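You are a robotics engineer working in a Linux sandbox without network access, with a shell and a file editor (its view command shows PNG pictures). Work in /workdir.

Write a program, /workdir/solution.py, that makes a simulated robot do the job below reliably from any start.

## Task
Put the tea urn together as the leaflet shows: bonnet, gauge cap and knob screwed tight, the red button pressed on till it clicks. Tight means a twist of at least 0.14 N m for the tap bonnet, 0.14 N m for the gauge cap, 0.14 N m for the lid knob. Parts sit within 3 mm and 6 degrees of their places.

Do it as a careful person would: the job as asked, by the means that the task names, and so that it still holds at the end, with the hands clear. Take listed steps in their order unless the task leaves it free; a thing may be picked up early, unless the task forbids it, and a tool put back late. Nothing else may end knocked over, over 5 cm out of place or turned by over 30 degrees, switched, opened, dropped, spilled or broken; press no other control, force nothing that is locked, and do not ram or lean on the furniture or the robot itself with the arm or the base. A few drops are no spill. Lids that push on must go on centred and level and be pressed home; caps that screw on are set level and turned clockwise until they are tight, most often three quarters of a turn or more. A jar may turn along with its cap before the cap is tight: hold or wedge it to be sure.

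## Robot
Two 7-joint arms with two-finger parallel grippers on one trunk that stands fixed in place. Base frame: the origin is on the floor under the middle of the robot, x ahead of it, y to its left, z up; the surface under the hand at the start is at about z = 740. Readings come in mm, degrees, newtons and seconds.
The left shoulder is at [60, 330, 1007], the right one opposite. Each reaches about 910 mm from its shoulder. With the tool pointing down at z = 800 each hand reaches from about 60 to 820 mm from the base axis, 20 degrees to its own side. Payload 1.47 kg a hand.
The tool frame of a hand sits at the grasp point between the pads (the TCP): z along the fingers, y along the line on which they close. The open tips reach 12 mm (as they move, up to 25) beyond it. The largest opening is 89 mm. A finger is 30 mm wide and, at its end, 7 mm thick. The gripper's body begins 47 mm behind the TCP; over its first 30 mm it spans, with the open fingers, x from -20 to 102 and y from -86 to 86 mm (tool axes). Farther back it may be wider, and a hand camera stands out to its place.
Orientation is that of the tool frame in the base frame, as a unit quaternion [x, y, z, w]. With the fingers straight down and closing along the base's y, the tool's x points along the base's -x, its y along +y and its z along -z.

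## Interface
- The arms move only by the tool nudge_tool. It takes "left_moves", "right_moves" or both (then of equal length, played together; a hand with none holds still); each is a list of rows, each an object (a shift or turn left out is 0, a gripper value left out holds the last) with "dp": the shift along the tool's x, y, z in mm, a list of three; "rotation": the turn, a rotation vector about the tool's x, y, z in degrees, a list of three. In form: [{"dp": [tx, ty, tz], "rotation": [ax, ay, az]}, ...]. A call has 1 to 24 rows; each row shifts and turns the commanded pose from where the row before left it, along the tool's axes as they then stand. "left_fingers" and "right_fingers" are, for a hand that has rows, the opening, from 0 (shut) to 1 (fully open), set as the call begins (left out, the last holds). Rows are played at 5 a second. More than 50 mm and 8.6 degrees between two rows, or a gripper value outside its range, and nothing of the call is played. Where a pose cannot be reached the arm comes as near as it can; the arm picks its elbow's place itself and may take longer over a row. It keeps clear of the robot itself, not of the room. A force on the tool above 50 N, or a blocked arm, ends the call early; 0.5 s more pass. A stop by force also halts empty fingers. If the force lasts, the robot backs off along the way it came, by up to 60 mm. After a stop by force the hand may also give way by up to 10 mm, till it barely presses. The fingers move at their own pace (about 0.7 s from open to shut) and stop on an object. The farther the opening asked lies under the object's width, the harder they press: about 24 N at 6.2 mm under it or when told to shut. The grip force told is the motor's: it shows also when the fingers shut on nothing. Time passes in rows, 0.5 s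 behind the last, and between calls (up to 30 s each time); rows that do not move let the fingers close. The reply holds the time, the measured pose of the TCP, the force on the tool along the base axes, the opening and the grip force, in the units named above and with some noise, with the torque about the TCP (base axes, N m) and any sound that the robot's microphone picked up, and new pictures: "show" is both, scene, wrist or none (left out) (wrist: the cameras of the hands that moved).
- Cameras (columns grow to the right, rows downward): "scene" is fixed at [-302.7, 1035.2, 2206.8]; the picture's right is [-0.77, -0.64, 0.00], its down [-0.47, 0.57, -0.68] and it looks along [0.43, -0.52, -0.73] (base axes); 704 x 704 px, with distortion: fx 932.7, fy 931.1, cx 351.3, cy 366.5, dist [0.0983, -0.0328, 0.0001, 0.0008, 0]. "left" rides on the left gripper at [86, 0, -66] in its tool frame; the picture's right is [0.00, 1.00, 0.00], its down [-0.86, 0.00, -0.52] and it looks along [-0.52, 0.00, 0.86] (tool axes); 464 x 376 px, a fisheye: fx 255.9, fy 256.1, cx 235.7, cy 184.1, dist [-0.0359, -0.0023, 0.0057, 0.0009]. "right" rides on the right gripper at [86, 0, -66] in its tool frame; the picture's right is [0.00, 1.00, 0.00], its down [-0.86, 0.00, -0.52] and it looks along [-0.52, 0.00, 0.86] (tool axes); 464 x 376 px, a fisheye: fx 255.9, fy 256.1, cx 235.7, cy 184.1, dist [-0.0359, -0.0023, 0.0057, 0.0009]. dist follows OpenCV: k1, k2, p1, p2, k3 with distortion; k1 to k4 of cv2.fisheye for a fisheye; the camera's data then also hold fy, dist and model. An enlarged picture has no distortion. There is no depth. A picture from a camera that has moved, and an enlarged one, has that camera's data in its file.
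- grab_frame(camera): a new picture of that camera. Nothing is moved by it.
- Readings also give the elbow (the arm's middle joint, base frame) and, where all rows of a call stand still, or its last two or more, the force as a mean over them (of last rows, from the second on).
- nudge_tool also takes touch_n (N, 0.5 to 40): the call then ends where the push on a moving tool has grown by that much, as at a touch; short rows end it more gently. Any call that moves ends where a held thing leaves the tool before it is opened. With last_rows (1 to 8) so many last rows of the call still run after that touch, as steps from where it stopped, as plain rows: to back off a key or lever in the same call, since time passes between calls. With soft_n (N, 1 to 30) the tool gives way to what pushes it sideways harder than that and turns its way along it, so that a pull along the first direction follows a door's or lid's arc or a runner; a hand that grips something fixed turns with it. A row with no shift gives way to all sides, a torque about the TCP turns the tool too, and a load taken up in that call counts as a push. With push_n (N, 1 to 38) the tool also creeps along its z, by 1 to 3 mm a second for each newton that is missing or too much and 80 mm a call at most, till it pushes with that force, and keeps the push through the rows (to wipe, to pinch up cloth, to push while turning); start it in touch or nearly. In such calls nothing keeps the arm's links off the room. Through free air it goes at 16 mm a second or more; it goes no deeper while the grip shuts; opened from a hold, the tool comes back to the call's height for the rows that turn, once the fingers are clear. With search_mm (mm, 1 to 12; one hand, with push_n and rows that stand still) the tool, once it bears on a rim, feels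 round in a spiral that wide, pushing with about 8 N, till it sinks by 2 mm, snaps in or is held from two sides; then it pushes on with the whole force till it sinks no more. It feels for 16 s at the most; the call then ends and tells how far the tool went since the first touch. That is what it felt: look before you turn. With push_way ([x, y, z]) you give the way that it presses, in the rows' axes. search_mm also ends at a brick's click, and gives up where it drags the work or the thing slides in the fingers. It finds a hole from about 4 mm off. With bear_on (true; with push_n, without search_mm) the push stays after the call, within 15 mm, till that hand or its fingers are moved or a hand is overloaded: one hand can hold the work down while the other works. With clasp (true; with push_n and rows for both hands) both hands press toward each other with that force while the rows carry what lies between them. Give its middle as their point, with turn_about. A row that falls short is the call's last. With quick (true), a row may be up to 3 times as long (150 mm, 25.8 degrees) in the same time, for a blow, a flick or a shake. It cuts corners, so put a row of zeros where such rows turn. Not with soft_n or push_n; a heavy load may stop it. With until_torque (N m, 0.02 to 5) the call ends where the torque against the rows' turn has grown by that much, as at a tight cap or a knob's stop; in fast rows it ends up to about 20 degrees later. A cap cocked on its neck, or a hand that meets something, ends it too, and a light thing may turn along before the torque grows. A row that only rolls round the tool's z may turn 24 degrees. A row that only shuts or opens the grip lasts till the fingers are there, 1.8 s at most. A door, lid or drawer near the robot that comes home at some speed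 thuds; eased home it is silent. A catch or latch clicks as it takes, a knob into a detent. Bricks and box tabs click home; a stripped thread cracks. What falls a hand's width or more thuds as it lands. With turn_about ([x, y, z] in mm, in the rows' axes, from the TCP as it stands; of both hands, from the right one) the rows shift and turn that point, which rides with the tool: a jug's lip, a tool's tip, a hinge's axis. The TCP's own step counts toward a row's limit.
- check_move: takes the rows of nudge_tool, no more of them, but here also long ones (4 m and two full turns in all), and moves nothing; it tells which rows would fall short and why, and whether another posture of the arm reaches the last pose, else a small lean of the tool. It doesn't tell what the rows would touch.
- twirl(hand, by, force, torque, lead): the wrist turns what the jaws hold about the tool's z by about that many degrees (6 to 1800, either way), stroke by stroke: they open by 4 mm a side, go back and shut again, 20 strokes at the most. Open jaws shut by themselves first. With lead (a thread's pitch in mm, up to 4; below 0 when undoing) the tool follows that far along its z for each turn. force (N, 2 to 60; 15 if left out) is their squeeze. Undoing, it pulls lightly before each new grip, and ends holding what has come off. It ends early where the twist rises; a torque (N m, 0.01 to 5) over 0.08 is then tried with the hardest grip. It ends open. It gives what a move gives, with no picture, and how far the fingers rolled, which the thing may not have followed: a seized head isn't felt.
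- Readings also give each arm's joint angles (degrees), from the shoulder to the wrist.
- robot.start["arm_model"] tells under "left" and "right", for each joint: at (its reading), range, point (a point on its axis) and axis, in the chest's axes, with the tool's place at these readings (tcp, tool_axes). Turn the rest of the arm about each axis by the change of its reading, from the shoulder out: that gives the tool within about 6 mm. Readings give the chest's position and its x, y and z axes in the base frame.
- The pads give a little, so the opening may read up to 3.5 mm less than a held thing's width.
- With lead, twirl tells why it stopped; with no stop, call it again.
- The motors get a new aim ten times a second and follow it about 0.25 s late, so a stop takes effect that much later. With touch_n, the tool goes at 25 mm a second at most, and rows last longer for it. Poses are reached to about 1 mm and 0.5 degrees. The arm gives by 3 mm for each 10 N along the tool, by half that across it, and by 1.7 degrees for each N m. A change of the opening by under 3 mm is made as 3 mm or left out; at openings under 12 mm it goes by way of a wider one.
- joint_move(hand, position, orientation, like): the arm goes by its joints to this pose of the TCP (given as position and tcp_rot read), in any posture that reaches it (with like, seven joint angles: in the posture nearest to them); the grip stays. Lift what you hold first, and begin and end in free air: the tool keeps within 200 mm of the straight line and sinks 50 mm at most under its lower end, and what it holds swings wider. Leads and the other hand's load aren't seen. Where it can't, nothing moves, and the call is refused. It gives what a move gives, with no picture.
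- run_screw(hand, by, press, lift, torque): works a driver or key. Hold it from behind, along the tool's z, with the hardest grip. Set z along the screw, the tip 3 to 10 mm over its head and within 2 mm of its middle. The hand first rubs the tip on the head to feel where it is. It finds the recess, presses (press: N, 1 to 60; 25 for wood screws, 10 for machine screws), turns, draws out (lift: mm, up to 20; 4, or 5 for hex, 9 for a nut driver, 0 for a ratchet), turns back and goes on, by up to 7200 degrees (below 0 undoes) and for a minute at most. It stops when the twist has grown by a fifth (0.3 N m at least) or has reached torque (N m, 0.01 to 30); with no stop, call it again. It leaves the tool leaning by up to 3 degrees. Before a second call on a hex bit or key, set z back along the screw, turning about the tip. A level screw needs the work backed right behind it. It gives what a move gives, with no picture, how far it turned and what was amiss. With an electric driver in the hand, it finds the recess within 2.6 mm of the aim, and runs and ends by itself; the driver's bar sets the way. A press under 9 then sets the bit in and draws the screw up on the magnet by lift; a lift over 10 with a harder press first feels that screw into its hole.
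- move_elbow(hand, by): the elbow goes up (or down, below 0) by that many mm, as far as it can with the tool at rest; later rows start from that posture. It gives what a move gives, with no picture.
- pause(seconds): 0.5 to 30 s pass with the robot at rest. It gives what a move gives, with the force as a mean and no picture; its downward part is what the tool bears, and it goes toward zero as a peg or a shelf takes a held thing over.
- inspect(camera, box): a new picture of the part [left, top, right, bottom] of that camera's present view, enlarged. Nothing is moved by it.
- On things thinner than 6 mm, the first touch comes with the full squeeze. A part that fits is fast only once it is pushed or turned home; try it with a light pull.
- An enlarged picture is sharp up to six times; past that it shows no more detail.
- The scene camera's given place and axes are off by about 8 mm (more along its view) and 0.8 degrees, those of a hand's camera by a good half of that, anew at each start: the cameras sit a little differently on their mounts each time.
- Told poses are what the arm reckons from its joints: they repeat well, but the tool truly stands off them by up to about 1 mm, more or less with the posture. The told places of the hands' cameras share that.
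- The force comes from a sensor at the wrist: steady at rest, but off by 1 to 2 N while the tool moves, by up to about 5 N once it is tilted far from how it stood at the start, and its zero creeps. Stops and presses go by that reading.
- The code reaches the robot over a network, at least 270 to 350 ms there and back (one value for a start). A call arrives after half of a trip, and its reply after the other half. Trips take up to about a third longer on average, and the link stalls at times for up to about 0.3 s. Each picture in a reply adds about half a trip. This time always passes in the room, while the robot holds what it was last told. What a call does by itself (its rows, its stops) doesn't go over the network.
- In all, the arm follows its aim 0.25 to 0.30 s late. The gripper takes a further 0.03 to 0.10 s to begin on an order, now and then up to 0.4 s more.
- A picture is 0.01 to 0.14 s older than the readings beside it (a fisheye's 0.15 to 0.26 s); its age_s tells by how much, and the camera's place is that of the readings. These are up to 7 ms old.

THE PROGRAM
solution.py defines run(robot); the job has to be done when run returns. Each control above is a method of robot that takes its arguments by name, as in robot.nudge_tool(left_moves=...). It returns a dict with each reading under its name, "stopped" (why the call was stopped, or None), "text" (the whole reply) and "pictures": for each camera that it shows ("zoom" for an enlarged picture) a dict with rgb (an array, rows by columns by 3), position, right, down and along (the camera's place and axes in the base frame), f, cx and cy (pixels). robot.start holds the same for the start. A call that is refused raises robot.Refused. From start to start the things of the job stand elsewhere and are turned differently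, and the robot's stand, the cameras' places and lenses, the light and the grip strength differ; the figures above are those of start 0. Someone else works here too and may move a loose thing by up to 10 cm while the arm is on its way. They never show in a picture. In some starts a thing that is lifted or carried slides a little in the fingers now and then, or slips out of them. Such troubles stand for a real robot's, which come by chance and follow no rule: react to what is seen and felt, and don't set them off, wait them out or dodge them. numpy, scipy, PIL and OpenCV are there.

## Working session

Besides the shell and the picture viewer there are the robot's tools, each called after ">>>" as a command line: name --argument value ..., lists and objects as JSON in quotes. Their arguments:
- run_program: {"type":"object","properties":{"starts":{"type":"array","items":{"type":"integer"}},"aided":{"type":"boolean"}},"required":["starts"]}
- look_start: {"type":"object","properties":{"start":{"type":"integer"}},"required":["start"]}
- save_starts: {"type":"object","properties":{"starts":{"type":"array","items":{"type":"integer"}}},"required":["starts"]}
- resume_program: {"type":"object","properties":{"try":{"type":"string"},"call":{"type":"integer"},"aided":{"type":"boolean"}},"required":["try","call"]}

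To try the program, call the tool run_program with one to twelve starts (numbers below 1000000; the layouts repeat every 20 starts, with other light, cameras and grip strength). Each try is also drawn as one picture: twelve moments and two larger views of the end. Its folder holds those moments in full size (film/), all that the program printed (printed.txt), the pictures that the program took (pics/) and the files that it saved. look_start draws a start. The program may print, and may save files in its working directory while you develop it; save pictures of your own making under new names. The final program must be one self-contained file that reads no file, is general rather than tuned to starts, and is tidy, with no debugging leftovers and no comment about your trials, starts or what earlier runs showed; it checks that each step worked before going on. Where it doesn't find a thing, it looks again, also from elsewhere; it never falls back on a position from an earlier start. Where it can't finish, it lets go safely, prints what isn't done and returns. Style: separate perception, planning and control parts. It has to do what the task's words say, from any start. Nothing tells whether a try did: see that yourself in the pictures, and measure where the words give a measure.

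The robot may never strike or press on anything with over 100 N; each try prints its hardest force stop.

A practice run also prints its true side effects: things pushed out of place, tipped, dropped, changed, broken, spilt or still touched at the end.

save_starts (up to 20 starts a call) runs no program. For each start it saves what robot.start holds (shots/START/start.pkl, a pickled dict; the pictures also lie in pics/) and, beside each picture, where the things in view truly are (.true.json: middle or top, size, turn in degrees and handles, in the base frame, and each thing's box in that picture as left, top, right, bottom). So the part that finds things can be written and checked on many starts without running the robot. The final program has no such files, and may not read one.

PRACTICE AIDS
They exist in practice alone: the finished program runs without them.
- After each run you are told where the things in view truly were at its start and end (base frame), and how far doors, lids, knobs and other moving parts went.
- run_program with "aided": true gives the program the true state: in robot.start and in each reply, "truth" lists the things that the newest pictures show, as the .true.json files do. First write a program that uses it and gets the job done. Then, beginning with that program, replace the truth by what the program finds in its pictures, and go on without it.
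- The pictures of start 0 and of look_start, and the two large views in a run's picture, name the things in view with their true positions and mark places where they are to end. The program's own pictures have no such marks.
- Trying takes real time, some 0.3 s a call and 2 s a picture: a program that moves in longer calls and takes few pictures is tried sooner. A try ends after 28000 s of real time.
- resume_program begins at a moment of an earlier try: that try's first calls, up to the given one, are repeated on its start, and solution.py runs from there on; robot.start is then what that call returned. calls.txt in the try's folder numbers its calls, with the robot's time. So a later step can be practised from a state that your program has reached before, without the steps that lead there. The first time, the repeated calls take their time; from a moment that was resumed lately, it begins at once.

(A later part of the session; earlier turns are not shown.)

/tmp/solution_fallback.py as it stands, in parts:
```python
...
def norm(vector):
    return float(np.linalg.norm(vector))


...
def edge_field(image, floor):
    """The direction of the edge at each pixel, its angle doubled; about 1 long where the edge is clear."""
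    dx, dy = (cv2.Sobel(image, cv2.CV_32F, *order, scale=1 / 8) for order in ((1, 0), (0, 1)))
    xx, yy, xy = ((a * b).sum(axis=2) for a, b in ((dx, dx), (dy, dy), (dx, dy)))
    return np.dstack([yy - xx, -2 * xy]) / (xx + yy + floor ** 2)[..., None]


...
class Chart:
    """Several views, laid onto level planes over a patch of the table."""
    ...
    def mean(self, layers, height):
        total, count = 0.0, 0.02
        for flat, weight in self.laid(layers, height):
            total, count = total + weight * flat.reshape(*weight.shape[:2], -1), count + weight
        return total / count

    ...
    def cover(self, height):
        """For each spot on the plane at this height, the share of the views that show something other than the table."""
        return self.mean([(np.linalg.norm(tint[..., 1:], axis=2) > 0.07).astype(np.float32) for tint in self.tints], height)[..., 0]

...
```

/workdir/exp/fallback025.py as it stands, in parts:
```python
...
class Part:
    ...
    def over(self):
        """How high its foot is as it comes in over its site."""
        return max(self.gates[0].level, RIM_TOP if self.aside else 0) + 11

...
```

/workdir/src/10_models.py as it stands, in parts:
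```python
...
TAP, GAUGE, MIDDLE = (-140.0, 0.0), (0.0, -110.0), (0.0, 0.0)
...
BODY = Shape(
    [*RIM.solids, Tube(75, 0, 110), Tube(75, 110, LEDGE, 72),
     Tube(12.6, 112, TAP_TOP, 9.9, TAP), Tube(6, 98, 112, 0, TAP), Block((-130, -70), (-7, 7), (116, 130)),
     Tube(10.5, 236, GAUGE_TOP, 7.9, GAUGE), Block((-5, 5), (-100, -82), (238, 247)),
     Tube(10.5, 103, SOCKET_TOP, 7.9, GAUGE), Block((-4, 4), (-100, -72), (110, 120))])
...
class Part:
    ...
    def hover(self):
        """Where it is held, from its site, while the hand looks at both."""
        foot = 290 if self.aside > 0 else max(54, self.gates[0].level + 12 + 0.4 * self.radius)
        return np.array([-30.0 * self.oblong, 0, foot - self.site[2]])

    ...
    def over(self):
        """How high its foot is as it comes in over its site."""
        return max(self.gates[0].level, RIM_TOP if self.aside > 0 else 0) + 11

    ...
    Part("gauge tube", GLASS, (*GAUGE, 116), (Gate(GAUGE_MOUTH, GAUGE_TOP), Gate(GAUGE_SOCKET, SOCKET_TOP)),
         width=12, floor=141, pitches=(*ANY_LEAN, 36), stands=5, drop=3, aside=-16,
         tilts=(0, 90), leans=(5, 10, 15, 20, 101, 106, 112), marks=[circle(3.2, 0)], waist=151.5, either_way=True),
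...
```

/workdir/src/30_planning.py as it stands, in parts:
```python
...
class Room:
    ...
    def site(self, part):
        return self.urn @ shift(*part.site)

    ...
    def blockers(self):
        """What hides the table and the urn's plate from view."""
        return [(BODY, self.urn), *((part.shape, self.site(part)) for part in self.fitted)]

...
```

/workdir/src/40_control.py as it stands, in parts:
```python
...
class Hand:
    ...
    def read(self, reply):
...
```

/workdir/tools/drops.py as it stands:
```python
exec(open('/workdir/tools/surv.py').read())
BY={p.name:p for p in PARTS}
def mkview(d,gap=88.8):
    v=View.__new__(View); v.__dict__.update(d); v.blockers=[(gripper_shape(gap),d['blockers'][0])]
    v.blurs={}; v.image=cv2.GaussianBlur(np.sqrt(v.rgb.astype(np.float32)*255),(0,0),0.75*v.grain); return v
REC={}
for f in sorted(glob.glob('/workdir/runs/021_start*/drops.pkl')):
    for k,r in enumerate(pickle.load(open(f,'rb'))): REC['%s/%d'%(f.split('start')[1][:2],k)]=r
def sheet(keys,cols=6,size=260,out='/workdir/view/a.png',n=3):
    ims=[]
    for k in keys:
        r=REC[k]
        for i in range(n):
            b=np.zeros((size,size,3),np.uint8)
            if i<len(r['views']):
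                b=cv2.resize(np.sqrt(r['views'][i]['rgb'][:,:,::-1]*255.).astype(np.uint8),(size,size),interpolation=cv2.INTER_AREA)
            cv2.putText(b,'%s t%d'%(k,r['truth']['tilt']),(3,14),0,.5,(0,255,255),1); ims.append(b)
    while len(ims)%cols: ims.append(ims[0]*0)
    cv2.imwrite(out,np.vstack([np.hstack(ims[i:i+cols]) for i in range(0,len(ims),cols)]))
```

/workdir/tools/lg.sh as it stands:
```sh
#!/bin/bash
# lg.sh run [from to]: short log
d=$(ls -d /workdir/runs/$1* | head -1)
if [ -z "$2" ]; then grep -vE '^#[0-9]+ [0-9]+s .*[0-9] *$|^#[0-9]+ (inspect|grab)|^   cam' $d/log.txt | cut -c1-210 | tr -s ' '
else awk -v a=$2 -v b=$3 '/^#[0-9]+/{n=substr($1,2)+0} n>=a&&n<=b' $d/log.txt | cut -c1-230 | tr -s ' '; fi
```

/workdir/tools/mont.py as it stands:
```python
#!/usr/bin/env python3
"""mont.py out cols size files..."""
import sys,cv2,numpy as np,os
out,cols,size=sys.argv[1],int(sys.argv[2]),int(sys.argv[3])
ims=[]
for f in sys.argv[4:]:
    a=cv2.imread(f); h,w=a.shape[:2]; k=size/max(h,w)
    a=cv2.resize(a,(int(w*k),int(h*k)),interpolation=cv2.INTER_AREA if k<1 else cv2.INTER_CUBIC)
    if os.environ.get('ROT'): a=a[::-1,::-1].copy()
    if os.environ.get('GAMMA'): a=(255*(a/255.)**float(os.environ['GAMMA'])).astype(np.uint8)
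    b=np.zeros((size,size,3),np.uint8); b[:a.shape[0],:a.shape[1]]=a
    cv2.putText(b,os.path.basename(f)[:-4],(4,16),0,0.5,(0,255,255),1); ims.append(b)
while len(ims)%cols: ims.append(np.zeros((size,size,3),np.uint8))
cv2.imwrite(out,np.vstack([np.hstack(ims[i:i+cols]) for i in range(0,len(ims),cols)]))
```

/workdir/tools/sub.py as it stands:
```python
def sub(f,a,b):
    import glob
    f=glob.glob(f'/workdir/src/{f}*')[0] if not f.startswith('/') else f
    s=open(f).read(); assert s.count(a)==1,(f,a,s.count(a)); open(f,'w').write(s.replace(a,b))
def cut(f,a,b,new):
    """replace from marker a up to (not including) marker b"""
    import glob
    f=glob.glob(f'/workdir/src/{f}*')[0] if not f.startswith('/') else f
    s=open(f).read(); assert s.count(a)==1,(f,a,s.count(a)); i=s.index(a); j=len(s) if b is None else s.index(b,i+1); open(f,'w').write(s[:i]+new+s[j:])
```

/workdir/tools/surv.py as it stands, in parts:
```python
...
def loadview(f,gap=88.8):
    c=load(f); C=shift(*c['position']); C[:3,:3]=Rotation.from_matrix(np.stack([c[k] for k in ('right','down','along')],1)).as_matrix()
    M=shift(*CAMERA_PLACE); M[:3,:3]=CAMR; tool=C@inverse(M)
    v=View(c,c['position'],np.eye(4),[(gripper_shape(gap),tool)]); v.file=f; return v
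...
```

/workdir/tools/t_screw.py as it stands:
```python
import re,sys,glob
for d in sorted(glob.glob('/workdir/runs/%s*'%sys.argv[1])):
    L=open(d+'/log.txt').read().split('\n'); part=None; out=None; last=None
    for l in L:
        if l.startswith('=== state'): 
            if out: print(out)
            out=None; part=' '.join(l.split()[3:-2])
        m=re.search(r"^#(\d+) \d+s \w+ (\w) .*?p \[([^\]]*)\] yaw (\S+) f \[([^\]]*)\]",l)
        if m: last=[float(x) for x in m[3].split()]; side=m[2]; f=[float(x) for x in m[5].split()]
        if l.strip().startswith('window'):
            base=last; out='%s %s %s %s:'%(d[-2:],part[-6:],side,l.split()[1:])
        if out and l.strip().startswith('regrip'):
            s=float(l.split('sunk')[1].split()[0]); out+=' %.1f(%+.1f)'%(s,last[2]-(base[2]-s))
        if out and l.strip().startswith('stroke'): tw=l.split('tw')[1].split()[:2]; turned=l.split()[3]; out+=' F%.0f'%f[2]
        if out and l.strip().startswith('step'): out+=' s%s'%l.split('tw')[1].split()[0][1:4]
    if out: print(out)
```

```bash
cd /workdir; cp solution.py exp/fallback027.py; python3 tools/t_screw.py 027 | tr -d "'" | sed -e 's/ [0-9.]*(\([^)]*\))/(\1)/g' | cut -c1-200
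```

```text
64 bonnet r [65, -40]: F3(+0.0) F2(+0.3) F5(+0.4) F4(+0.4) F6(+0.6) F5(+0.4) F6(+0.3) F5(+0.3) F6(+0.1) F5(+0.2) F-0 s.13 s.15 s.22
64 ge cap r [170, -150]: F2(-0.1) F3(+0.1) F3(+0.2) F1 s.20 s.22
64 d knob r [160, -160]: F3(+0.2) F4(+0.1) F4(+0.3) F7(-0.5) F0 s.18 s.14 s.25
65 bonnet r [50, -45]: F3(+0.2) F4(+0.1) F3(+0.4) F4(+0.1) F3(+0.0) F3(+0.5) F4(+0.3) F3(+0.4) F4(+0.1) F3(-0.1) F3(+0.3) F0 s.14 s.12 s.06 s.16 s.16 s.23
65 ge cap r [155, -165]: F1(+0.0) F3(-0.4) F2(-0.2) F1 s.21
65 d knob r [165, -155]: F3(+0.2) F3(+0.4) F4(+0.2) F6(+0.8) F0 s.09 s.22
66 bonnet r [35, -50]: F4(+0.5) F7(-0.2) F4(+0.0) F4(+0.3) F6(+0.2) F4(-0.1) F5(+0.0) F6(+0.2) F6(-0.3) F4(+0.4) F6(-0.1) F4(+0.2) F0 s.17 s.17 s.21
66 ge cap r [160, -160]: F2(+0.2) F4(+0.0) F3(+0.3) F0 s.24
66 d knob r [155, -170]: F3(+0.1) F3(+0.2) F4(+0.4) F15(+0.2) F0 s.21
67 bonnet l [45, -50]: F3(+0.4) F4(+0.0) F2(-0.1) F2(-0.5) F3(-0.0) F3(-0.1) F2(-0.3) F2(+0.2) F3(+0.2) F3(+0.0) F3(+0.0) F1 s.21
67 ge cap r [165, -155]: F2(-0.4) F2(+0.0) F2(-0.3) F0 s.16 s.24
67 d knob r [155, -165]: F2(+0.3) F4(-0.1) F4(+0.0) F7(+0.2) F-0 s.17 s.24
68 bonnet r [50, -45]: F4(+0.7) F5(+0.3) F5(-0.1) F5(+0.2) F3(+0.4) F6(+0.6) F5(+0.7) F4(+0.3) F4(+0.1) F5(+0.9) F5(+0.1) F1 s.18 s.20 s.25
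68 ge cap r [160, -160]: F1(+0.1) F4(-0.3) F3(+0.1) F1 s.17 s.09 s.21
68 d knob r [165, -155]: F4(+0.2) F4(+0.7) F4(+0.5) F7(+0.6) F1 s.18 s.25
69 bonnet l [50, -45]: F2(-0.6) F2(-0.3) F2(-0.3) F2(-0.4) F2(-0.1) F3(-0.3) F2(-0.3) F3(+0.1) F3(-0.4) F3(+0.4) F3(+0.2) F1 s.23
69 ge cap r [170, -150]: F1(+0.5) F4(+0.2) F4(+0.1) F2 s.15 s.18 s.20 s.22
69 d knob r [160, -160]: F3(-0.2) F4(-0.2) F4(-0.4) F8(-0.7) F1 s.18 s.23
70 bonnet l [45, -35]: F3(-0.1) F3(-0.7) F3(-0.2) F3(-0.3) F3(+0.1) F4(-0.6) F3(+0.1) F4(-0.5) F3(-0.2) F2(+0.3) F4(-0.5) F2(-0.3) F3(+0.2) F1 s.17 s.19 s.22
70 ge cap r [160, -160]: F2(-0.3) F2(+0.2) F3(+0.1) F-0 s.17 s.20 s.16 s.13 s.12 s.22
70 d knob r [165, -155]: F2(+0.1) F3(+0.4) F3(-0.1) F7(+0.1) F0 s.14 s.22
71 bonnet r [35, -45]: F4(+0.4) F6(-0.1) F4(-0.5) F4(-0.1) F4(-0.3) F4(-0.3) F4(+0.3) F6(-0.2) F5(+0.2) F4(-0.2) F6(+0.1) F6(-0.6) F5(-0.4) F0 s.24
71 ge cap r [160, -160]: F3(+0.1) F4(+0.2) F3(-0.2) F2 s.18 s.18 s.17 s.21
71 d knob r [155, -170]: F2(+0.1) F4(+0.3) F4(-0.2) F7(+0.2) F1 s.14 s.15 s.11 s.20 s.23
72 bonnet r [40, -45]: F4(+0.1) F5(-0.5) F4(+0.0) F3(+0.3) F2(-0.1) F4(-0.5) F3(-0.4) F3(-0.3) F3(+0.2) F5(+0.4) F5(+0.0) F3(-0.2) F0 s.16 s.19 s.20 s.20(+1.5) F0 s.26
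72 ge cap r [165, -160]: F2(-0.3) F4(-0.6) F3(-0.2) F1 s.19 s.18 s.23
72 d knob r [155, -165]: F3(-0.1) F3(+0.2) F3(+0.4) F7(+0.3) F-0 s.10 s.20 s.24
73 bonnet l [50, -40]: F2(-0.1) F2(+0.1) F3(-0.4) F1(+0.2) F3(+0.3) F2(-0.1) F1(-0.1) F2(+0.0) F2(-0.4) F1(-0.3) F2(-0.3) F2(-0.4) F-0 s.14 s.17 s.20 s.20 s.24
73 ge cap r [160, -160]: F1(-0.2) F4(+0.0) F4(+0.0) F1 s.13 s.17 s.22
74 bonnet l [45, -35]: F3(-0.0) F3(-0.0) F3(-0.2) F3(-0.2) F3(+0.5) F4(+0.1) F4(+0.4) F4(-0.5) F2(-0.3) F3(-0.6) F2(+0.1) F3(-0.4) F3(+0.0) F1 s.19 s.21
74 ge cap r [165, -160]: F1(+0.2) F3(-0.2) F3(+0.3) F2 s.15 s.19 s.18 s.22
74 d knob l [20, -80]: F4(-0.6) F1(-0.2) F4(-0.1) F4(-0.0) F4(+0.1) F4(-0.4) F4(+0.1) F6(+0.1) F5(+0.7) F6(-0.5) F7(-0.6) F7(-0.2) F7(+0.6) F8(+0.3) F7 s.15 s.19 s.21
75 bonnet r [40, -45]: F4(-0.2) F2(+0.1) F4(+0.1) F3(+0.4) F2(-0.1) F2(+0.3) F5(-0.1) F4(+0.5) F5(+0.4) F5(+0.4) F4(+0.7) F4(+0.1) F0 s.14 s.14 s.18 s.18(+1.5) F0 s.30
75 ge cap r [150, -175]: F3(+0.0) F2(+0.4) F4(+0.1) F2 s.20 s.22
75 d knob r [160, -165]: F2(+0.0) F3(-0.5) F3(+0.1) F6(-0.3) F0 s.12 s.16 s.24
```

```bash
cd /workdir && n=$(grep -n "state.*gauge tube" runs/027_start73/log.txt | head -1 | cut -d: -f1); tail -n +$n runs/027_start73/log.txt | cut -c1-200 | tr -s ' ' | grep -E "TROUBLE|^plan|gate|found|search|set down|gap [0-9.]* [0-9.]* \[|=== |heard|inhand|askew" | head -64
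```

```text
=== state 408 gauge tube cpu 53
plan gauge tube right pitch 0 -> 0 yaw 165 -> -120 risk 6 cost 9 tilt 0 final
 gap 11.5 23.0 [-0.1 0.2 0. ]
 inhand gauge tube 0.83 0.82 [-0.32 0.49 -0.19] [-0.01 0.44 0. ]
 askew [-0.43 0.25 0. ] slid 0.6
 gate 256.0 (0, 0) False [ 561.13 -158.81 128.53] [-2. -3.5 1.7]
 gate 125.0 (0, 0) True [ 559.27 -161.82 127.91] [-0.4 -0.7 0.5]
 gate 125.0 (-1, 0) True [ 559.1 -161.43 127.71] [-0.4 -0.7 0.5]
 gate 125.0 (1, 0) True [ 558.09 -163.16 128.11] [-0.1 -0.4 0.2]
 gate 125.0 (-0.5, -0.9) True [ 557.44 -160.72 127.96] [-0.3 -0.4 0.4]
 gate 125.0 (0.5, 0.9) True [ 559.48 -162.21 127.95] [-0.4 -0.7 0.3]
 gate 125.0 (-0.5, 0.9) True [ 559.06 -161.52 128.01] [-0.3 -0.7 0.4]
 gate 125.0 (0.5, -0.9) True [ 557.26 -161.62 127.99] [-0.6 -0.7 0.5]
 gate 125.0 (-2, 0) True [ 558.78 -159.48 127.68] [-0.3 -0.8 0.5]
 gate 125.0 (2, 0) True [ 557.78 -162.55 127.91] [ 0.2 -0.3 0.6]
 gate 125.0 (1.5, 0.9) True [ 558.83 -163.43 127.73] [-0.1 -0.3 0.5]
 gate 125.0 (-1.5, -0.9) True [ 558.77 -160.09 127.9 ] [ 0. -0.2 0.4]
 gate 125.0 (1.5, -0.9) True [ 557.66 -162.54 128.02] [ 0.2 -0.1 0.8]
 gate 125.0 (-1.5, 0.9) True [ 560.55 -161.33 127.89] [0.1 0.1 0.6]
 gate 125.0 (0, 1.8) True [ 560.76 -162.1 127.82] [ 0. -0.1 0.4]
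 gate 125.0 (0, -1.8) True [ 558.44 -160.28 127.8 ] [ 0.3 -0.4 0.3]
TROUBLE gauge tube the gauge tube meets something 128 mm above the table
 inhand gauge tube 0.81 0.64 [17.03 0.27 1.47] [ 0.05 -6.27 0. ]
 askew [-0.16 0.09 -0. ] slid 0.7
 gate 256.0 (0, 0) False [ 559.72 -160.21 128.14] [ 0.1 -0.1 -0.1]
 gate 125.0 (0, 0) False [ 558.74 -160.82 118.76] [ 0. 0.2 -0.1]
=== state 487 gauge cap cpu 58
plan gauge cap right pitch 0 -> 0 yaw -165 -> -160 risk 7 cost 9 tilt 0 final
 gap 29.2 23.0 [ 0. -0.1 -0.1]
 inhand gauge cap 0.80 0.82 [1.34 0.27 0.27] [-0.1 -0.34 -0. ]
 askew [-0.11 0.29 0. ] slid 1.4
 gate 256.4 (0, 0) True [ 559.24 -160.87 253.82] [ 0.2 -0.5 0.1]
=== state 524 pump stem cpu 61
plan pump stem left pitch 12 -> 12 yaw 165 -> 0 risk 2 cost 12 tilt 0 final
 gap 8.8 22.7 [ 0.9 0.5 -0.7]
TROUBLE pump stem it slipped out of the fingers
=== state 580 surveyed cpu 64
search pump stem [] [array([ 481. , -527.5, 740. ]), array([ 694. , -758.5, 740. ])] []
 found pump stem [ 464.12 -569.52 771.85] tilt 127 low -7.1 sup 0.45
 found pump stem [ 665.33 -747.19 773.11] tilt 120 low -0.0 sup 0.67
=== state 668 surveyed cpu 171
search pump stem [] [array([ 540.94, -723.71, 740. ]), array([ 700.75, -739. , 740. ]), array([ 762.87, -508.97, 740. ]), array([ 589.75, -714.25, 740. ]), array([391.75, 277.25, 740. ])] [a
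 found pump stem [ 533.9 -710.86 804.97] tilt 21 low -0.9 sup 0.51
 found pump stem [419.92 -71.21 782.09] tilt 72 low -0.4 sup 0.68
 found pump stem [ 642.1 -751.34 758.92] tilt 101 low 3.9 sup 0.65
 found pump stem [ 723.01 -505.77 775. ] tilt 122 low 0.5 sup 0.48
=== state 783 surveyed cpu 397
search pump stem [] [array([ 704.96, -733.97, 740. ]), array([857.36, -28.11, 740. ]), array([ 545.18, -717.36, 740. ]), array([ 618.63, -719.12, 740. ]), array([ 477.33, -539.63, 740. ]), ar
 found pump stem [ 644.3 -721.27 778.29] tilt 81 low 3.8 sup 0.76
 found pump stem [858.09 -19.89 776.54] tilt 122 low 1.7 sup 0.62
 found pump stem [ 479.17 -718.91 775.47] tilt 124 low -0.5 sup 0.57
 self.search(part)
 File "solution.py", line 2139, in search
=== state 847 end cpu 513
```

```bash
cd /workdir && bash tools/lg.sh 027_start73 420 428 | sed -e "s/STOP in row \([0-9]*\).*/STOP \1/" | cut -c1-170; echo ...; bash tools/lg.sh 027_start73 473 481 | sed -e "s/STOP in row \([0-9]*\).*/STOP \1/" | cut -c1-170; for d in runs/027_*; do echo -n "${d: -2} "; grep -E "gate 256.0 " $d/log.txt | head -1 | tr -s ' ' | tr '\n' ' '; grep "^plan gauge tube" $d/log.txt | head -1 | cut -c17-60; done; ls runs/027_start73/fit_42*.jpg runs/027_start73/fit_47*.jpg
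```

```text
#420 771s nudge r 1 p [ 718.3 -504.3 965.4] yaw 164.9 f [0. 0.1 0.2] m [ 0.01 0.03 -0.01] gap 11.5 22.9 
#421 773s joint r 0 p [ 666.6 -268.5 966.6] yaw -150.6 f [-0.4 0.1 -0.3] m [-0.02 -0.04 -0.02] gap 11.5 22.6 
#422 774s joint r 0 p [ 660.5 -257.8 967.9] yaw -148.4 f [-0.1 -0.3 0.2] m [ 0.06 -0.01 0.01] gap 11.5 22.6 
#423 776s joint r 0 p [ 585.9 -161.2 1181.6] yaw -124.6 f [-0.1 0.1 0.1] m [ 0.01 -0.01 -0.01] gap 11.5 22.8 
#424 777s joint r 0 p [ 569. -145.4 1180.4] yaw -120.2 f [-0.2 0.1 -0.1] m [-0.01 -0.02 -0.01] gap 11.5 22.5 
#425 778s nudge r 1 p [ 569.2 -145.5 1179.2] yaw -120.2 f [-0.3 -0.1 0.2] m [ 0.03 -0.02 -0.01] gap 11.5 23.3 
 carried [-2.84 0.42 4.4 -0.6 -1.6 0.48 1.11]
#426 779s nudge r 1 p [ 569.2 -145.6 1179.2] yaw -120.2 f [-0.3 -0.1 0.1] m [ 0.03 -0.01 0. ] gap 11.5 22.9 
#427 inspect right 
 fit 42 at [ 568.91 -145.91 1013.22] d [-0.34 0.53 0.02] [0.01 0.37 0. ] sup 0.83
 fit 43 at [ 568.89 -145.9 1013.11] d [-0.35 0.51 -0.09] [0. 0.42 0. ] sup 0.83
 fit 44 at [ 568.87 -145.92 1013.02] d [ 0.03 -0.01 -0.09] [-0.01 0.02 0. ] sup 0.82
 inhand gauge tube 0.83 0.82 [-0.32 0.49 -0.19] [-0.01 0.44 0. ]
 askew [-0.43 0.25 0. ] slid 0.6
 fit 45 at [560.9 -47.96 740. ] d [0.08 1.37 0. ] [ 0. 0. -0.] sup 0.59
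 fit 46 at [558.83 -50.58 740. ] d [-2.03 -1.94 0. ] [ 0. 0. -0.] sup 0.93
 held [ 568.42 -146.01 1090.72] tilt 0.3
#428 781s nudge r 2 p [ 561.7 -157.6 1172.5] yaw -120.2 f [-0.1 0.1 0. ] m [-0.01 0.01 0. ] gap 11.5 22.8 
...
#473 856s nudge r 9 {'touch_n': 3.5} p [ 561.3 -156.4 1033.7] yaw -120.3 f [ 0. -0.1 0.4] m [ 0.01 -0.02 0. ] gap 11.5 23.2 STOP 4
 gate 125.0 (0, 1.8) True [ 560.76 -162.1 127.82] [ 0. -0.1 0.4]
#474 857s nudge r 1 p [ 561.5 -156.4 1035.9] yaw -120.2 f [ 0.1 0. -0.3] m [0.04 0. 0. ] gap 11.5 22.5 
#475 859s nudge r 10 {'touch_n': 3.5} p [ 562.7 -157.3 1033.7] yaw -120.2 f [ 0. -0.4 0.3] m [-0.02 0.01 0. ] gap 11.5 23.1 STOP 5
#476 861s nudge r 10 {'touch_n': 3.5} p [ 562.4 -157.2 1033.7] yaw -120.1 f [ 0.3 -0.4 0.3] m [-0.02 -0.02 0.02] gap 11.5 22.8 STOP 5
 gate 125.0 (0, -1.8) True [ 558.44 -160.28 127.8 ] [ 0.3 -0.4 0.3]
#477 862s nudge r 1 p [ 562.5 -157.2 1035.8] yaw -120.2 f [-0.2 0. -0.3] m [ 0.02 -0.01 0. ] gap 11.5 22.5 
TROUBLE gauge tube the gauge tube meets something 128 mm above the table
#478 865s nudge r 10 p [ 562.1 -157. 1173. ] yaw -120.1 f [-0.1 -0.2 -0.2] m [0.05 0. 0. ] gap 11.5 22.5 
#479 866s nudge r 1 p [ 568.1 -145.9 1179.4] yaw -120.1 f [-0.4 -0.3 -0.4] m [ 0.07 -0.04 0.01] gap 11.5 22.9 
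#480 inspect right 
 fit 47 at [ 569.89 -145.34 1013.45] d [-0.81 0.91 0.01] [ 0.27 0.36 -0. ] sup 0.81
 fit 48 at [ 560.44 -160.26 1014.72] d [16.82 0.2 1.47] [-0. -6.21 0. ] sup 0.63
 fit 49 at [ 560.4 -160.48 1014.72] d [ 0.21 0.07 -0.02] [ 0.05 -0.06 -0. ] sup 0.64
 inhand gauge tube 0.81 0.64 [17.03 0.27 1.47] [ 0.05 -6.27 0. ]
 askew [-0.16 0.09 -0. ] slid 0.7
 fit 50 at [559.18 -49.97 740. ] d [-0.66 -0.36 0. ] [ 0. 0. -0.] sup 0.91
 fit 51 at [558.62 -50.42 740. ] d [-0.89 -0.63 0. ] [ 0. 0. -0.] sup 1.00
 held [ 568.49 -146.01 1090.94] tilt 1.1
#481 869s nudge r 2 p [ 560. -160.3 1172.7] yaw -120.1 f [0. 0.2 0. ] m [-0.01 0.03 0. ] gap 11.5 23.2 
64  gate 256.0 (0, 0) False [ 459.35 -108.44 128.11] [-0.6 -0.5 0.4] right pitch 0 -> 0 yaw 165 -> -160 risk 2 co
65  gate 256.0 (0, 0) False [459.22 -59.77 127.77] [0.2 0.3 0.1] right pitch 0 -> 0 yaw -174 -> -140 risk 2 c
66  gate 256.0 (0, 0) False [ 509.92 -158.86 128.15] [-0.1 -0.8 -0.2] right pitch 0 -> 0 yaw 174 -> -160 risk 2 co
67  gate 256.0 (0, 0) False [ 459.32 -159.89 128. ] [-0.4 0.1 -0.5] right pitch 0 -> 0 yaw 171 -> -160 risk 2 co
68  gate 256.0 (0, 0) False [459.47 -9.75 128. ] [ 0.5 -0.1 0.4] right pitch 0 -> 0 yaw -159 -> -140 risk 2 c
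69  gate 256.0 (0, 0) False [ 460.02 -108.94 127.8 ] [0.2 0.3 0.3] right pitch 0 -> 0 yaw 174 -> -160 risk 2 co
70  gate 256.0 (0, 0) False [459.98 -9.39 127.91] [-0.3 0. -0.5] right pitch 0 -> 0 yaw -171 -> -140 risk 2 c
71  gate 256.0 (0, 0) False [ 510.25 -159.71 129.16] [ 1.4 -0.8 1.7] right pitch 0 -> 0 yaw 165 -> -160 risk 2 co
72  gate 256.0 (0, 0) False [ 459.15 -158.51 128.34] [0.5 0.1 0.2] right pitch 0 -> 0 yaw -180 -> -160 risk 2 c
73  gate 256.0 (0, 0) False [ 561.13 -158.81 128.53] [-2. -3.5 1.7] right pitch 0 -> 0 yaw 165 -> -120 risk 6 co
74  gate 256.0 (0, 0) False [ 561.16 -108.8 128.31] [-0.2 0.2 -0.1] right pitch 0 -> 0 yaw 165 -> 100 risk 2 cos
75  gate 256.0 (0, 0) False [560.69 -59.42 127.69] [ 0.9 -0.2 0. ] right pitch 12 -> 12 yaw -180 -> -40 risk 2 
runs/027_start73/fit_427_42.jpg
runs/027_start73/fit_427_43.jpg
runs/027_start73/fit_427_44.jpg
runs/027_start73/fit_427_45.jpg
runs/027_start73/fit_427_46.jpgls: cannot access 'runs/027_start73/fit_47*.jpg': No such file or directory
```

```bash
cd /workdir && python3 - <<'E'
import cv2,numpy as np
ims=[]
for f in ['fit_427_45','fit_427_46','fit_480_50','fit_480_48']:
    im=cv2.imread(f'runs/027_start73/{f}.jpg'); h,w=im.shape[:2]
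    ims.append(cv2.resize(im[:int(h*.45),int(w*.28):int(w*.73)],(480,480)))
cv2.imwrite('view/a.png',np.hstack(ims))
E
for d in runs/027_*; do echo -n "${d: -2} "; awk '/state.*gauge tube/{f=1} f&&/askew/{g=1;next} g&&/fit /{printf "%s | ", $0; n++} n==2{exit}' $d/log.txt | sed -e 's/fit [0-9]* at \[[^]]*\] d//g' -e 's/\[ *-*0\. *-*0\. *-*0\.\]//g' | tr -s ' '; echo; done
```

```text
64  [-0.79 1.32 0. ] sup 1.00 | [-0.82 1.26 0. ] sup 1.00 | 
65  [-1.19 -0.1 0. ] sup 0.86 | [-1.56 -0.34 0. ] sup 1.00 | 
66  [-0.29 0.2 0. ] sup 0.98 | [-0.6 0.59 0. ] sup 1.00 | 
67  [-1.76 0.58 0. ] sup 1.00 | [-1.71 0.34 0. ] sup 1.00 | 
68  [-0.78 -0.44 0. ] sup 0.86 | [-1.1 -1.1 0. ] sup 1.00 | 
69  [-0.29 0.15 0. ] sup 0.97 | [-0.62 0.74 0. ] sup 1.00 | 
70  [-0.51 0.1 0. ] sup 0.84 | [-2.36 -0.31 0. ] sup 1.00 | 
71  [-0.99 0.47 0. ] sup 0.99 | [-1.82 0.32 0. ] sup 1.00 | 
72  [-0.93 1.19 0. ] sup 0.97 | [-1.49 0.9 0. ] sup 1.00 | 
73  [0.08 1.37 0. ] sup 0.59 | [-2.03 -1.94 0. ] sup 0.93 | 
74  [0.17 0.03 0. ] sup 0.92 | [0.37 0.88 0. ] sup 1.00 | 
75  [0.65 0.64 0. ] sup 0.93 | [0.27 0.12 0. ] sup 1.00 | 
```

View /workdir/view/a.png

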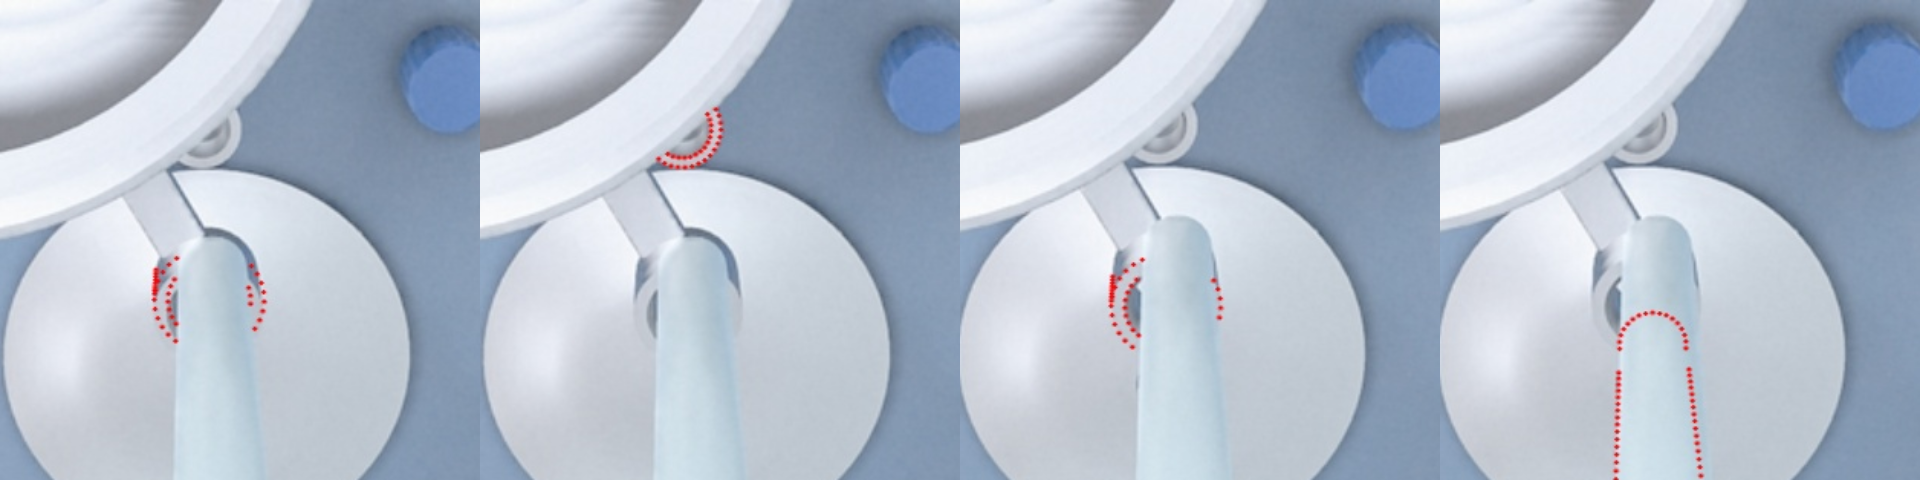

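```bash
cd /workdir && cat > /tmp/e4.py <<'E'
exec(open('/workdir/tools/sub.py').read())
sub('10', "foot = 290 if self.aside > 0 else", "foot = 290 if self.aside and self.site[:2] == MIDDLE else")
sub('10', "RIM_TOP if self.aside > 0 else 0", "RIM_TOP if self.aside else 0")
sub('10', "aside=-16,", "aside=14,")
E
python3 /tmp/e4.py; bash tools/lg.sh 027_start73 529 537 | cut -c1-200; grep "^search pump" runs/027_start73/log.txt | sed -e 's/array//g' -e 's/, *740\. *//g' | tr -s ' ' | cut -c1-420; ls runs/027_start73/pics | grep -v json | tr '\n' ' ' | cut -c1-1800; ls tools
```

```text
#529 979s nudge l 4 p [375.1 236.2 926.3] yaw 165.2 f [ 1. -0.1 -0.7] m [0.02 0.13 0.01] gap 29.2 0.1 
#530 grab_frame left 
 fit 59 at [374.07 235.67 740. ] d [-0.43 -0.33 0. ] [0. 0. 0.] sup 0.91
#531 983s nudge l 14 {'touch_n': 4.0} p [374.6 235.4 867.3] yaw 165.2 f [ 1. 0.3 -0.6] m [-0.04 0.13 0.02] gap 29.2 0.1 
#532 984s nudge l 1 {'left_fingers': 0.0} p [374.2 235.7 867.1] yaw 165.1 f [ 0.9 0.5 -0.7] m [-0.04 0.12 0.02] gap 8.8 22.7 
 gap 8.8 22.7 [ 0.9 0.5 -0.7]
#533 986s nudge l 4 p [373.9 235.9 926.3] yaw 165.2 f [ 1. 0.4 -0.9] m [-0.05 0.16 0.02] gap 0.0 16.6 STOP in row 4 (left hand): the held thing left the tool; the commanded pose is now the measured
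TROUBLE pump stem it slipped out of the fingers
#534 987s nudge l 1 {'left_fingers': 0.11} p [374.1 235.7 926.5] yaw 165.1 f [ 1. 0.4 -1.1] m [-0.04 0.16 0.02] gap 10.0 0.0 
#535 989s nudge l 4 p [ 373.4 235.2 1068.7] yaw 165.1 f [ 0.6 0.3 -0.8] m [-0.04 0.09 0.02] gap 10.0 0.1 
#536 993s joint l 0 p [ 325.3 204.9 1070.4] yaw -0.0 f [ 0.6 0.1 -0.5] m [-0.01 0.07 0. ] gap 10.0 0.1 
#537 995s nudge l 1 {'left_fingers': 1.0} p [ 325.3 204.9 1070.3] yaw -0.0 f [ 0.5 0.2 -0.6] m [-0.02 0.06 0.01] gap 88.8 0.1 
search pump stem [] [([ 481. , -527.5]), ([ 694. , -758.5])] []
search pump stem [] [([ 540.94, -723.71]), ([ 700.75, -739. ]), ([ 762.87, -508.97]), ([ 589.75, -714.25]), ([391.75, 277.25])] [([464.5, -74.5])]
search pump stem [] [([ 704.96, -733.97]), ([857.36, -28.11]), ([ 545.18, -717.36]), ([ 618.63, -719.12]), ([ 477.33, -539.63]), ([396.29, 279.98]), ([ 492.25, -652. ]), ([708.25, 175.25])] []
000_left.png 000_right.png 000_scene.png 008_right.png 012_right.png 015_right.png 019_right.png 023_right.png 026_right.png 030_right.png 033_right.png 037_right.png 041_right.png 045_right.png 049_right.png 054_left.png 058_left.png 062_left.png 065_left.png 069_left.png 073_left.png 077_left.png 080_left.png 084_left.png 088_left.png 093_left.png 108_zoom.png 119_zoom.png 126_left.png 144_left.png 157_zoom.png 172_zoom.png 178_left.png 189_zoom.png 195_zoom.png 203_right.png 209_right.png 212_right.png 215_right.png 219_right.png 222_right.png 225_right.png 228_right.png 232_right.png 237_left.png 240_left.png 243_left.png 247_left.png 250_left.png 253_left.png 259_zoom.png 264_zoom.png 269_zoom.png 275_right.png 288_zoom.png 293_zoom.png 311_left.png 342_left.png 354_zoom.png 419_zoom.png 436_right.png 449_zoom.png 457_zoom.png 465_right.png 477_zoom.png 532_zoom.png 539_zoom.png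 543_right.png 553_zoom.png 578_zoom.png 584_left.png 594_left.png 597_left.png 600_left.png 603_left.png 606_left.png 609_left.png 614_right.png 617_right.png 620_right.png 623_right.png 626_right.png 630_right.png 633_right.png 636_right.png 640_zoom.png 645_zoom.png 650_zoom.png 656_zoom.png 669_zoom.png 685_right.png 688_right.png 691_right.png 694_right.png 697_right.png 700_right.png 703_right.png 706_right.png 712_left.png 715_left.png 718_left.png 721_left.png 724_left.png 727_left.png 732_zoom.png 737_zoom.png 742_zoom.png 749_zoom.png 757_zoom.png 762_zoom.png 777_zoom.png 792_zoom.png 801_zoom.png 805_right.png 808_right.png 811_right.png 814_right.png 817_right.png 820_right.png 823_right.png 827_right.png 831_left.png 834_left.png 837_left.png 840_left.png 843_left.png 846_left.png 858_zoom.png 873_zoom.png 885_zoom.png 900_zoom.png 905_zoom.png 910_zoom.png 
common.py
cover.py
dev.sh
dims.py
dims2.py
drops.py
fcheck.py
final.py
ftest.py
ftest2.py
inhand.py
lg.sh
m1.py
m2.py
mk.sh
mock.py
mockall.sh
mont.py
off.py
plantest.py
sub.py
sumry.py
surv.py
survey.py
t_askew.py
t_change.py
t_lean.py
t_lying.py
t_new.py
t_resc.py
t_right.py
t_screw.py
t_tube.py
```

```bash
cd /workdir && cat tools/t_new.py tools/t_change.py tools/common.py | cut -c1-260; P=runs/027_start73/pics; GAMMA=0.8 python3 tools/mont.py view/a.png 3 464 $P/594_left.png $P/597_left.png $P/600_left.png $P/603_left.png $P/606_left.png $P/609_left.png
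```

```text
exec(open('/workdir/tools/drops.py').read())
cv2.setNumThreads(2)
def charts(d):
    st=state(d); files=sorted(glob.glob(d+'/pics/*_[lr]*.json'))
    def mk(f):
        side='left' if 'left' in f else 'right'; v=loadview(f[:-5]); v.pose=v.told@st['hands'][side][0]; v.blockers.append((BODY,st['urn'])); return v
    R=[f for f in files if 'right' in f]; L=[f for f in files if 'left' in f]
    return st,[Chart(V,(100,-760),(940,720),1.5) for V in ([mk(f) for f in R[1:9]+L[1:7]],[mk(f) for f in R[-8:]+L[-6:]])]
rows=[]
for s in (29,31,24):
    d=f'/workdir/runs/021_start{s}'
    st,(A,B)=charts(d)
    things=[(URN,st['urn']),(HOLDER,st['holder'])]+[(BY[k].shape,v) for k,v in st['loose'].items()]
    bd=A.backdrop(things); last=[r for k,r in REC.items() if k.startswith(str(s))]
    gone={r['name'] for r in last}
    things2=[(URN,st['urn']),(HOLDER,st['holder'])]+[(BY[k].shape,v) for k,v in st['loose'].items() if k not in gone]
    bt,ot=B.newcomers(bd,things2,[(BODY,st['urn'])])
    print(s,'urn',place_of(st['urn']),'on top',[p[:2].round() for p in ot])
    print('   truth',{r['name']:np.round(r['truth']['centre']).tolist() for r in last})
    c=((place_of(st['urn'])[:2]-(A.x[0],A.y[0]))/1.5).astype(int); w=np.s_[c[1]-110:c[1]+110,c[0]-160:c[0]+80]
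    rgb=lambda C:np.sqrt(np.clip(C.mean([v.rgb.astype(np.float32) for v in C.views],10),0,255)*255).astype(np.uint8)[:,:,::-1][w]
    dd=np.linalg.norm(cv2.GaussianBlur(B.mean(B.tints,10)-bd[1],(0,0),1.5),axis=2)[w]
    im=np.dstack([np.clip(dd*400,0,255).astype(np.uint8)]*3); im[...,2][B.footprints([(BODY,st['urn'])],6)[w]]=120
    rows.append(np.hstack([rgb(A),rgb(B),im]))
cv2.imwrite('/workdir/view/a.png',cv2.resize(np.vstack(rows),None,fx=1.4,fy=1.4))
exec(open('/workdir/tools/drops.py').read())
import multiprocessing as mp
cv2.setNumThreads(1)
def charts(d):
    st=state(d); files=sorted(glob.glob(d+'/pics/*_[lr]*.json'))
    def mk(f):
        side='left' if 'left' in f else 'right'; v=loadview(f[:-5]); v.pose=v.told@st['hands'][side][0]; v.blockers.append((Shape(URN.solids[3:]),st['urn'])); return v
    R=[f for f in files if 'right' in f]; L=[f for f in files if 'left' in f]
    return st,[Chart(V,(100,-760),(940,720),1.5) for V in ([mk(f) for f in R[1:9]+L[1:7]],[mk(f) for f in R[-8:]+L[-6:]])]
if __name__=='__main__':
    rows=[]
    for s in (29,31,24):
        st,(A,B)=charts(f'/workdir/runs/021_start{s}'); a,b=A.mean(A.tints,10),B.mean(B.tints,10)
        c=((place_of(st['urn'])[:2]-(A.x[0],A.y[0]))/1.5).astype(int); w=np.s_[c[1]-110:c[1]+110,c[0]-160:c[0]+80]
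        rgb=lambda C:np.sqrt(np.clip(C.mean([v.rgb.astype(np.float32) for v in C.views],10),0,255)*255).astype(np.uint8)[:,:,::-1][w]
        d=np.linalg.norm(cv2.GaussianBlur(a-b,(0,0),1.5),axis=2)[w]
        rows.append(np.hstack([rgb(A),rgb(B),np.dstack([np.clip(d*400,0,255).astype(np.uint8)]*3)]))
    cv2.imwrite('/workdir/view/a.png',cv2.resize(np.vstack(rows),None,fx=1.6,fy=1.6))
import json,cv2,numpy as np,glob,pickle,sys
sys.path.insert(0,'/workdir/exp')
def load(f):
    f=f[:-4] if f.endswith('.png') else f
    c=json.load(open(f+'.json'))
    for k in ('position','right','down','along','dist'):
        if k in c: c[k]=np.array(c[k],float)
    c['rgb']=cv2.imread(f+'.png')[:,:,::-1].copy(); c['file']=f
    return c
```

View /workdir/view/a.png

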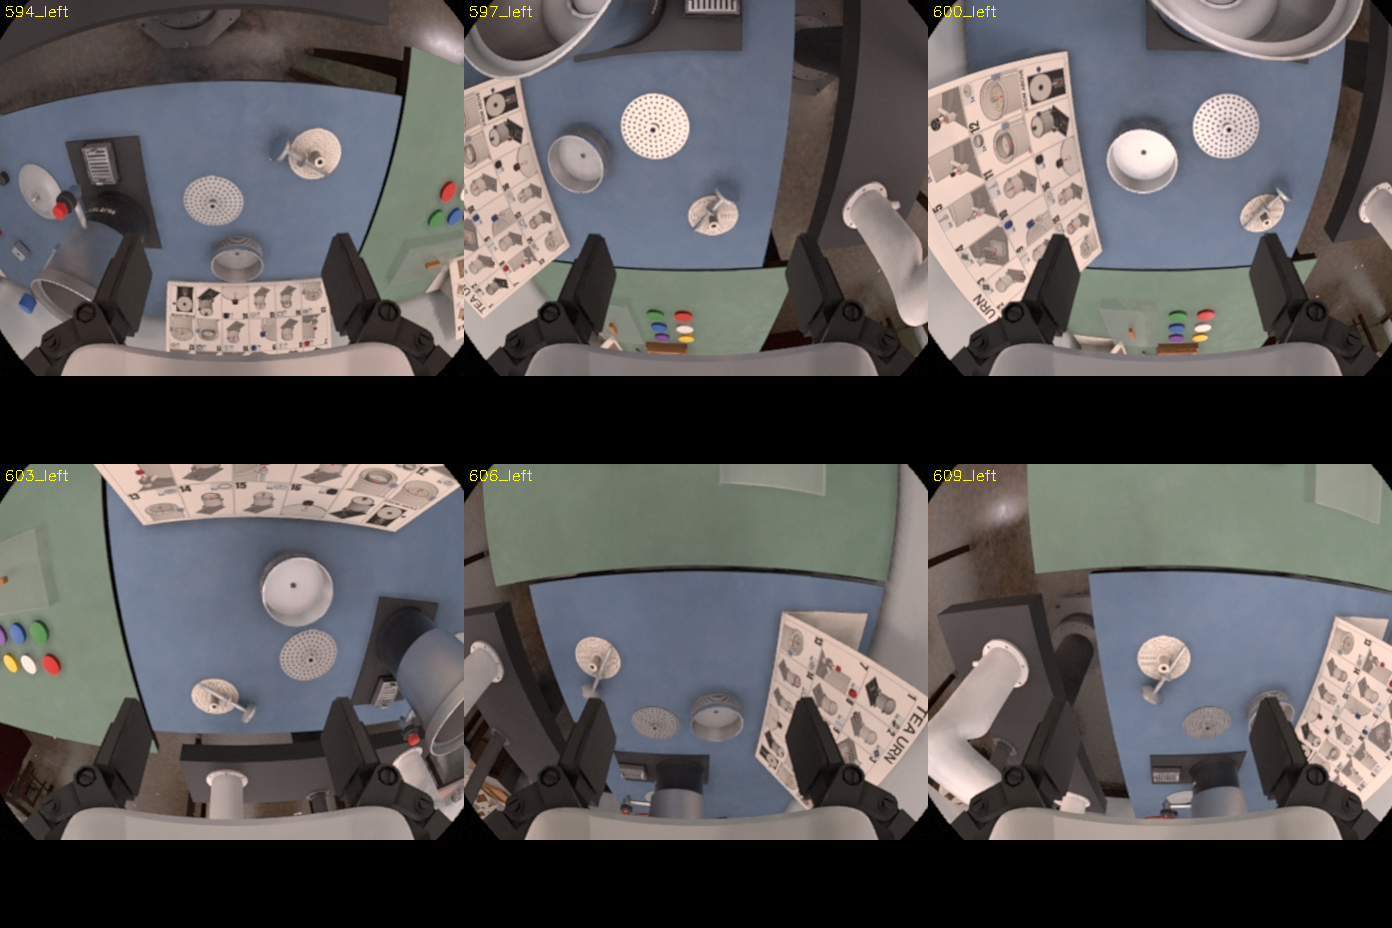

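```bash
cd /workdir && cat tools/drops.py | cut -c1-220 | head -30; cat > tools/t_new2.py <<'E'
exec(open('/workdir/tools/drops.py').read())
cv2.setNumThreads(2)
import zlib,base64
def ld(f): return pickle.loads(zlib.decompress(base64.b64decode(open(f).read())))
def chart(d,st,nums):
    V=[]
    for n in nums:
        f=glob.glob(d+'/pics/%03d_*.json'%n)[0]; side='left' if 'left' in f else 'right'; v=loadview(f[:-5]); v.pose=v.told@st['hands'][side][0]; v.blockers.append((BODY,st['urn'])); V.append(v)
    return Chart(V,(100,-760),(940,720),1.5)
d='/workdir/runs/027_start73'; st=ld(d+'/state_580_surveyed.b64')
A=chart(d,st,[8,12,15,19,23,26,30,33,54,58,62,65,69,73]); B=chart(d,st,[594,597,600,603,606,609,614,617,620,623,626,630,633,636])
rgb=lambda C:np.sqrt(np.clip(C.mean([v.rgb.astype(np.float32) for v in C.views],10),0,255)*255).astype(np.uint8)[:,:,::-1]
g=lambda x,k:np.dstack([np.clip(x*k,0,255).astype(np.uint8)]*3)
def busy(C,h): return C.mean([cv2.GaussianBlur(np.linalg.norm(edge_field(v.image,4*v.noise),axis=2),(0,0),1.0) for v in C.views],h)[...,0]
K=np.ones((5,5),np.uint8)
ims=[rgb(B),g(B.cover(6)-cv2.dilate(A.cover(6),K),400),g(np.linalg.norm(cv2.GaussianBlur(B.mean(B.tints,10)-A.mean(A.tints,10),(0,0),1.5),axis=2),500),g(cv2.GaussianBlur(busy(B,10)-cv2.dilate(busy(A,10),K),(0,0),2),600)]
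cv2.imwrite('/workdir/view/a.png',cv2.resize(np.hstack(ims),None,fx=.8,fy=.8,interpolation=cv2.INTER_AREA))
E
python3 tools/t_new2.py
```

```text
exec(open('/workdir/tools/surv.py').read())
BY={p.name:p for p in PARTS}
def mkview(d,gap=88.8):
    v=View.__new__(View); v.__dict__.update(d); v.blockers=[(gripper_shape(gap),d['blockers'][0])]
    v.blurs={}; v.image=cv2.GaussianBlur(np.sqrt(v.rgb.astype(np.float32)*255),(0,0),0.75*v.grain); return v
REC={}
for f in sorted(glob.glob('/workdir/runs/021_start*/drops.pkl')):
    for k,r in enumerate(pickle.load(open(f,'rb'))): REC['%s/%d'%(f.split('start')[1][:2],k)]=r
def sheet(keys,cols=6,size=260,out='/workdir/view/a.png',n=3):
    ims=[]
    for k in keys:
        r=REC[k]
        for i in range(n):
            b=np.zeros((size,size,3),np.uint8)
            if i<len(r['views']):
                b=cv2.resize(np.sqrt(r['views'][i]['rgb'][:,:,::-1]*255.).astype(np.uint8),(size,size),interpolation=cv2.INTER_AREA)
            cv2.putText(b,'%s t%d'%(k,r['truth']['tilt']),(3,14),0,.5,(0,255,255),1); ims.append(b)
    while len(ims)%cols: ims.append(ims[0]*0)
    cv2.imwrite(out,np.vstack([np.hstack(ims[i:i+cols]) for i in range(0,len(ims),cols)]))
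```

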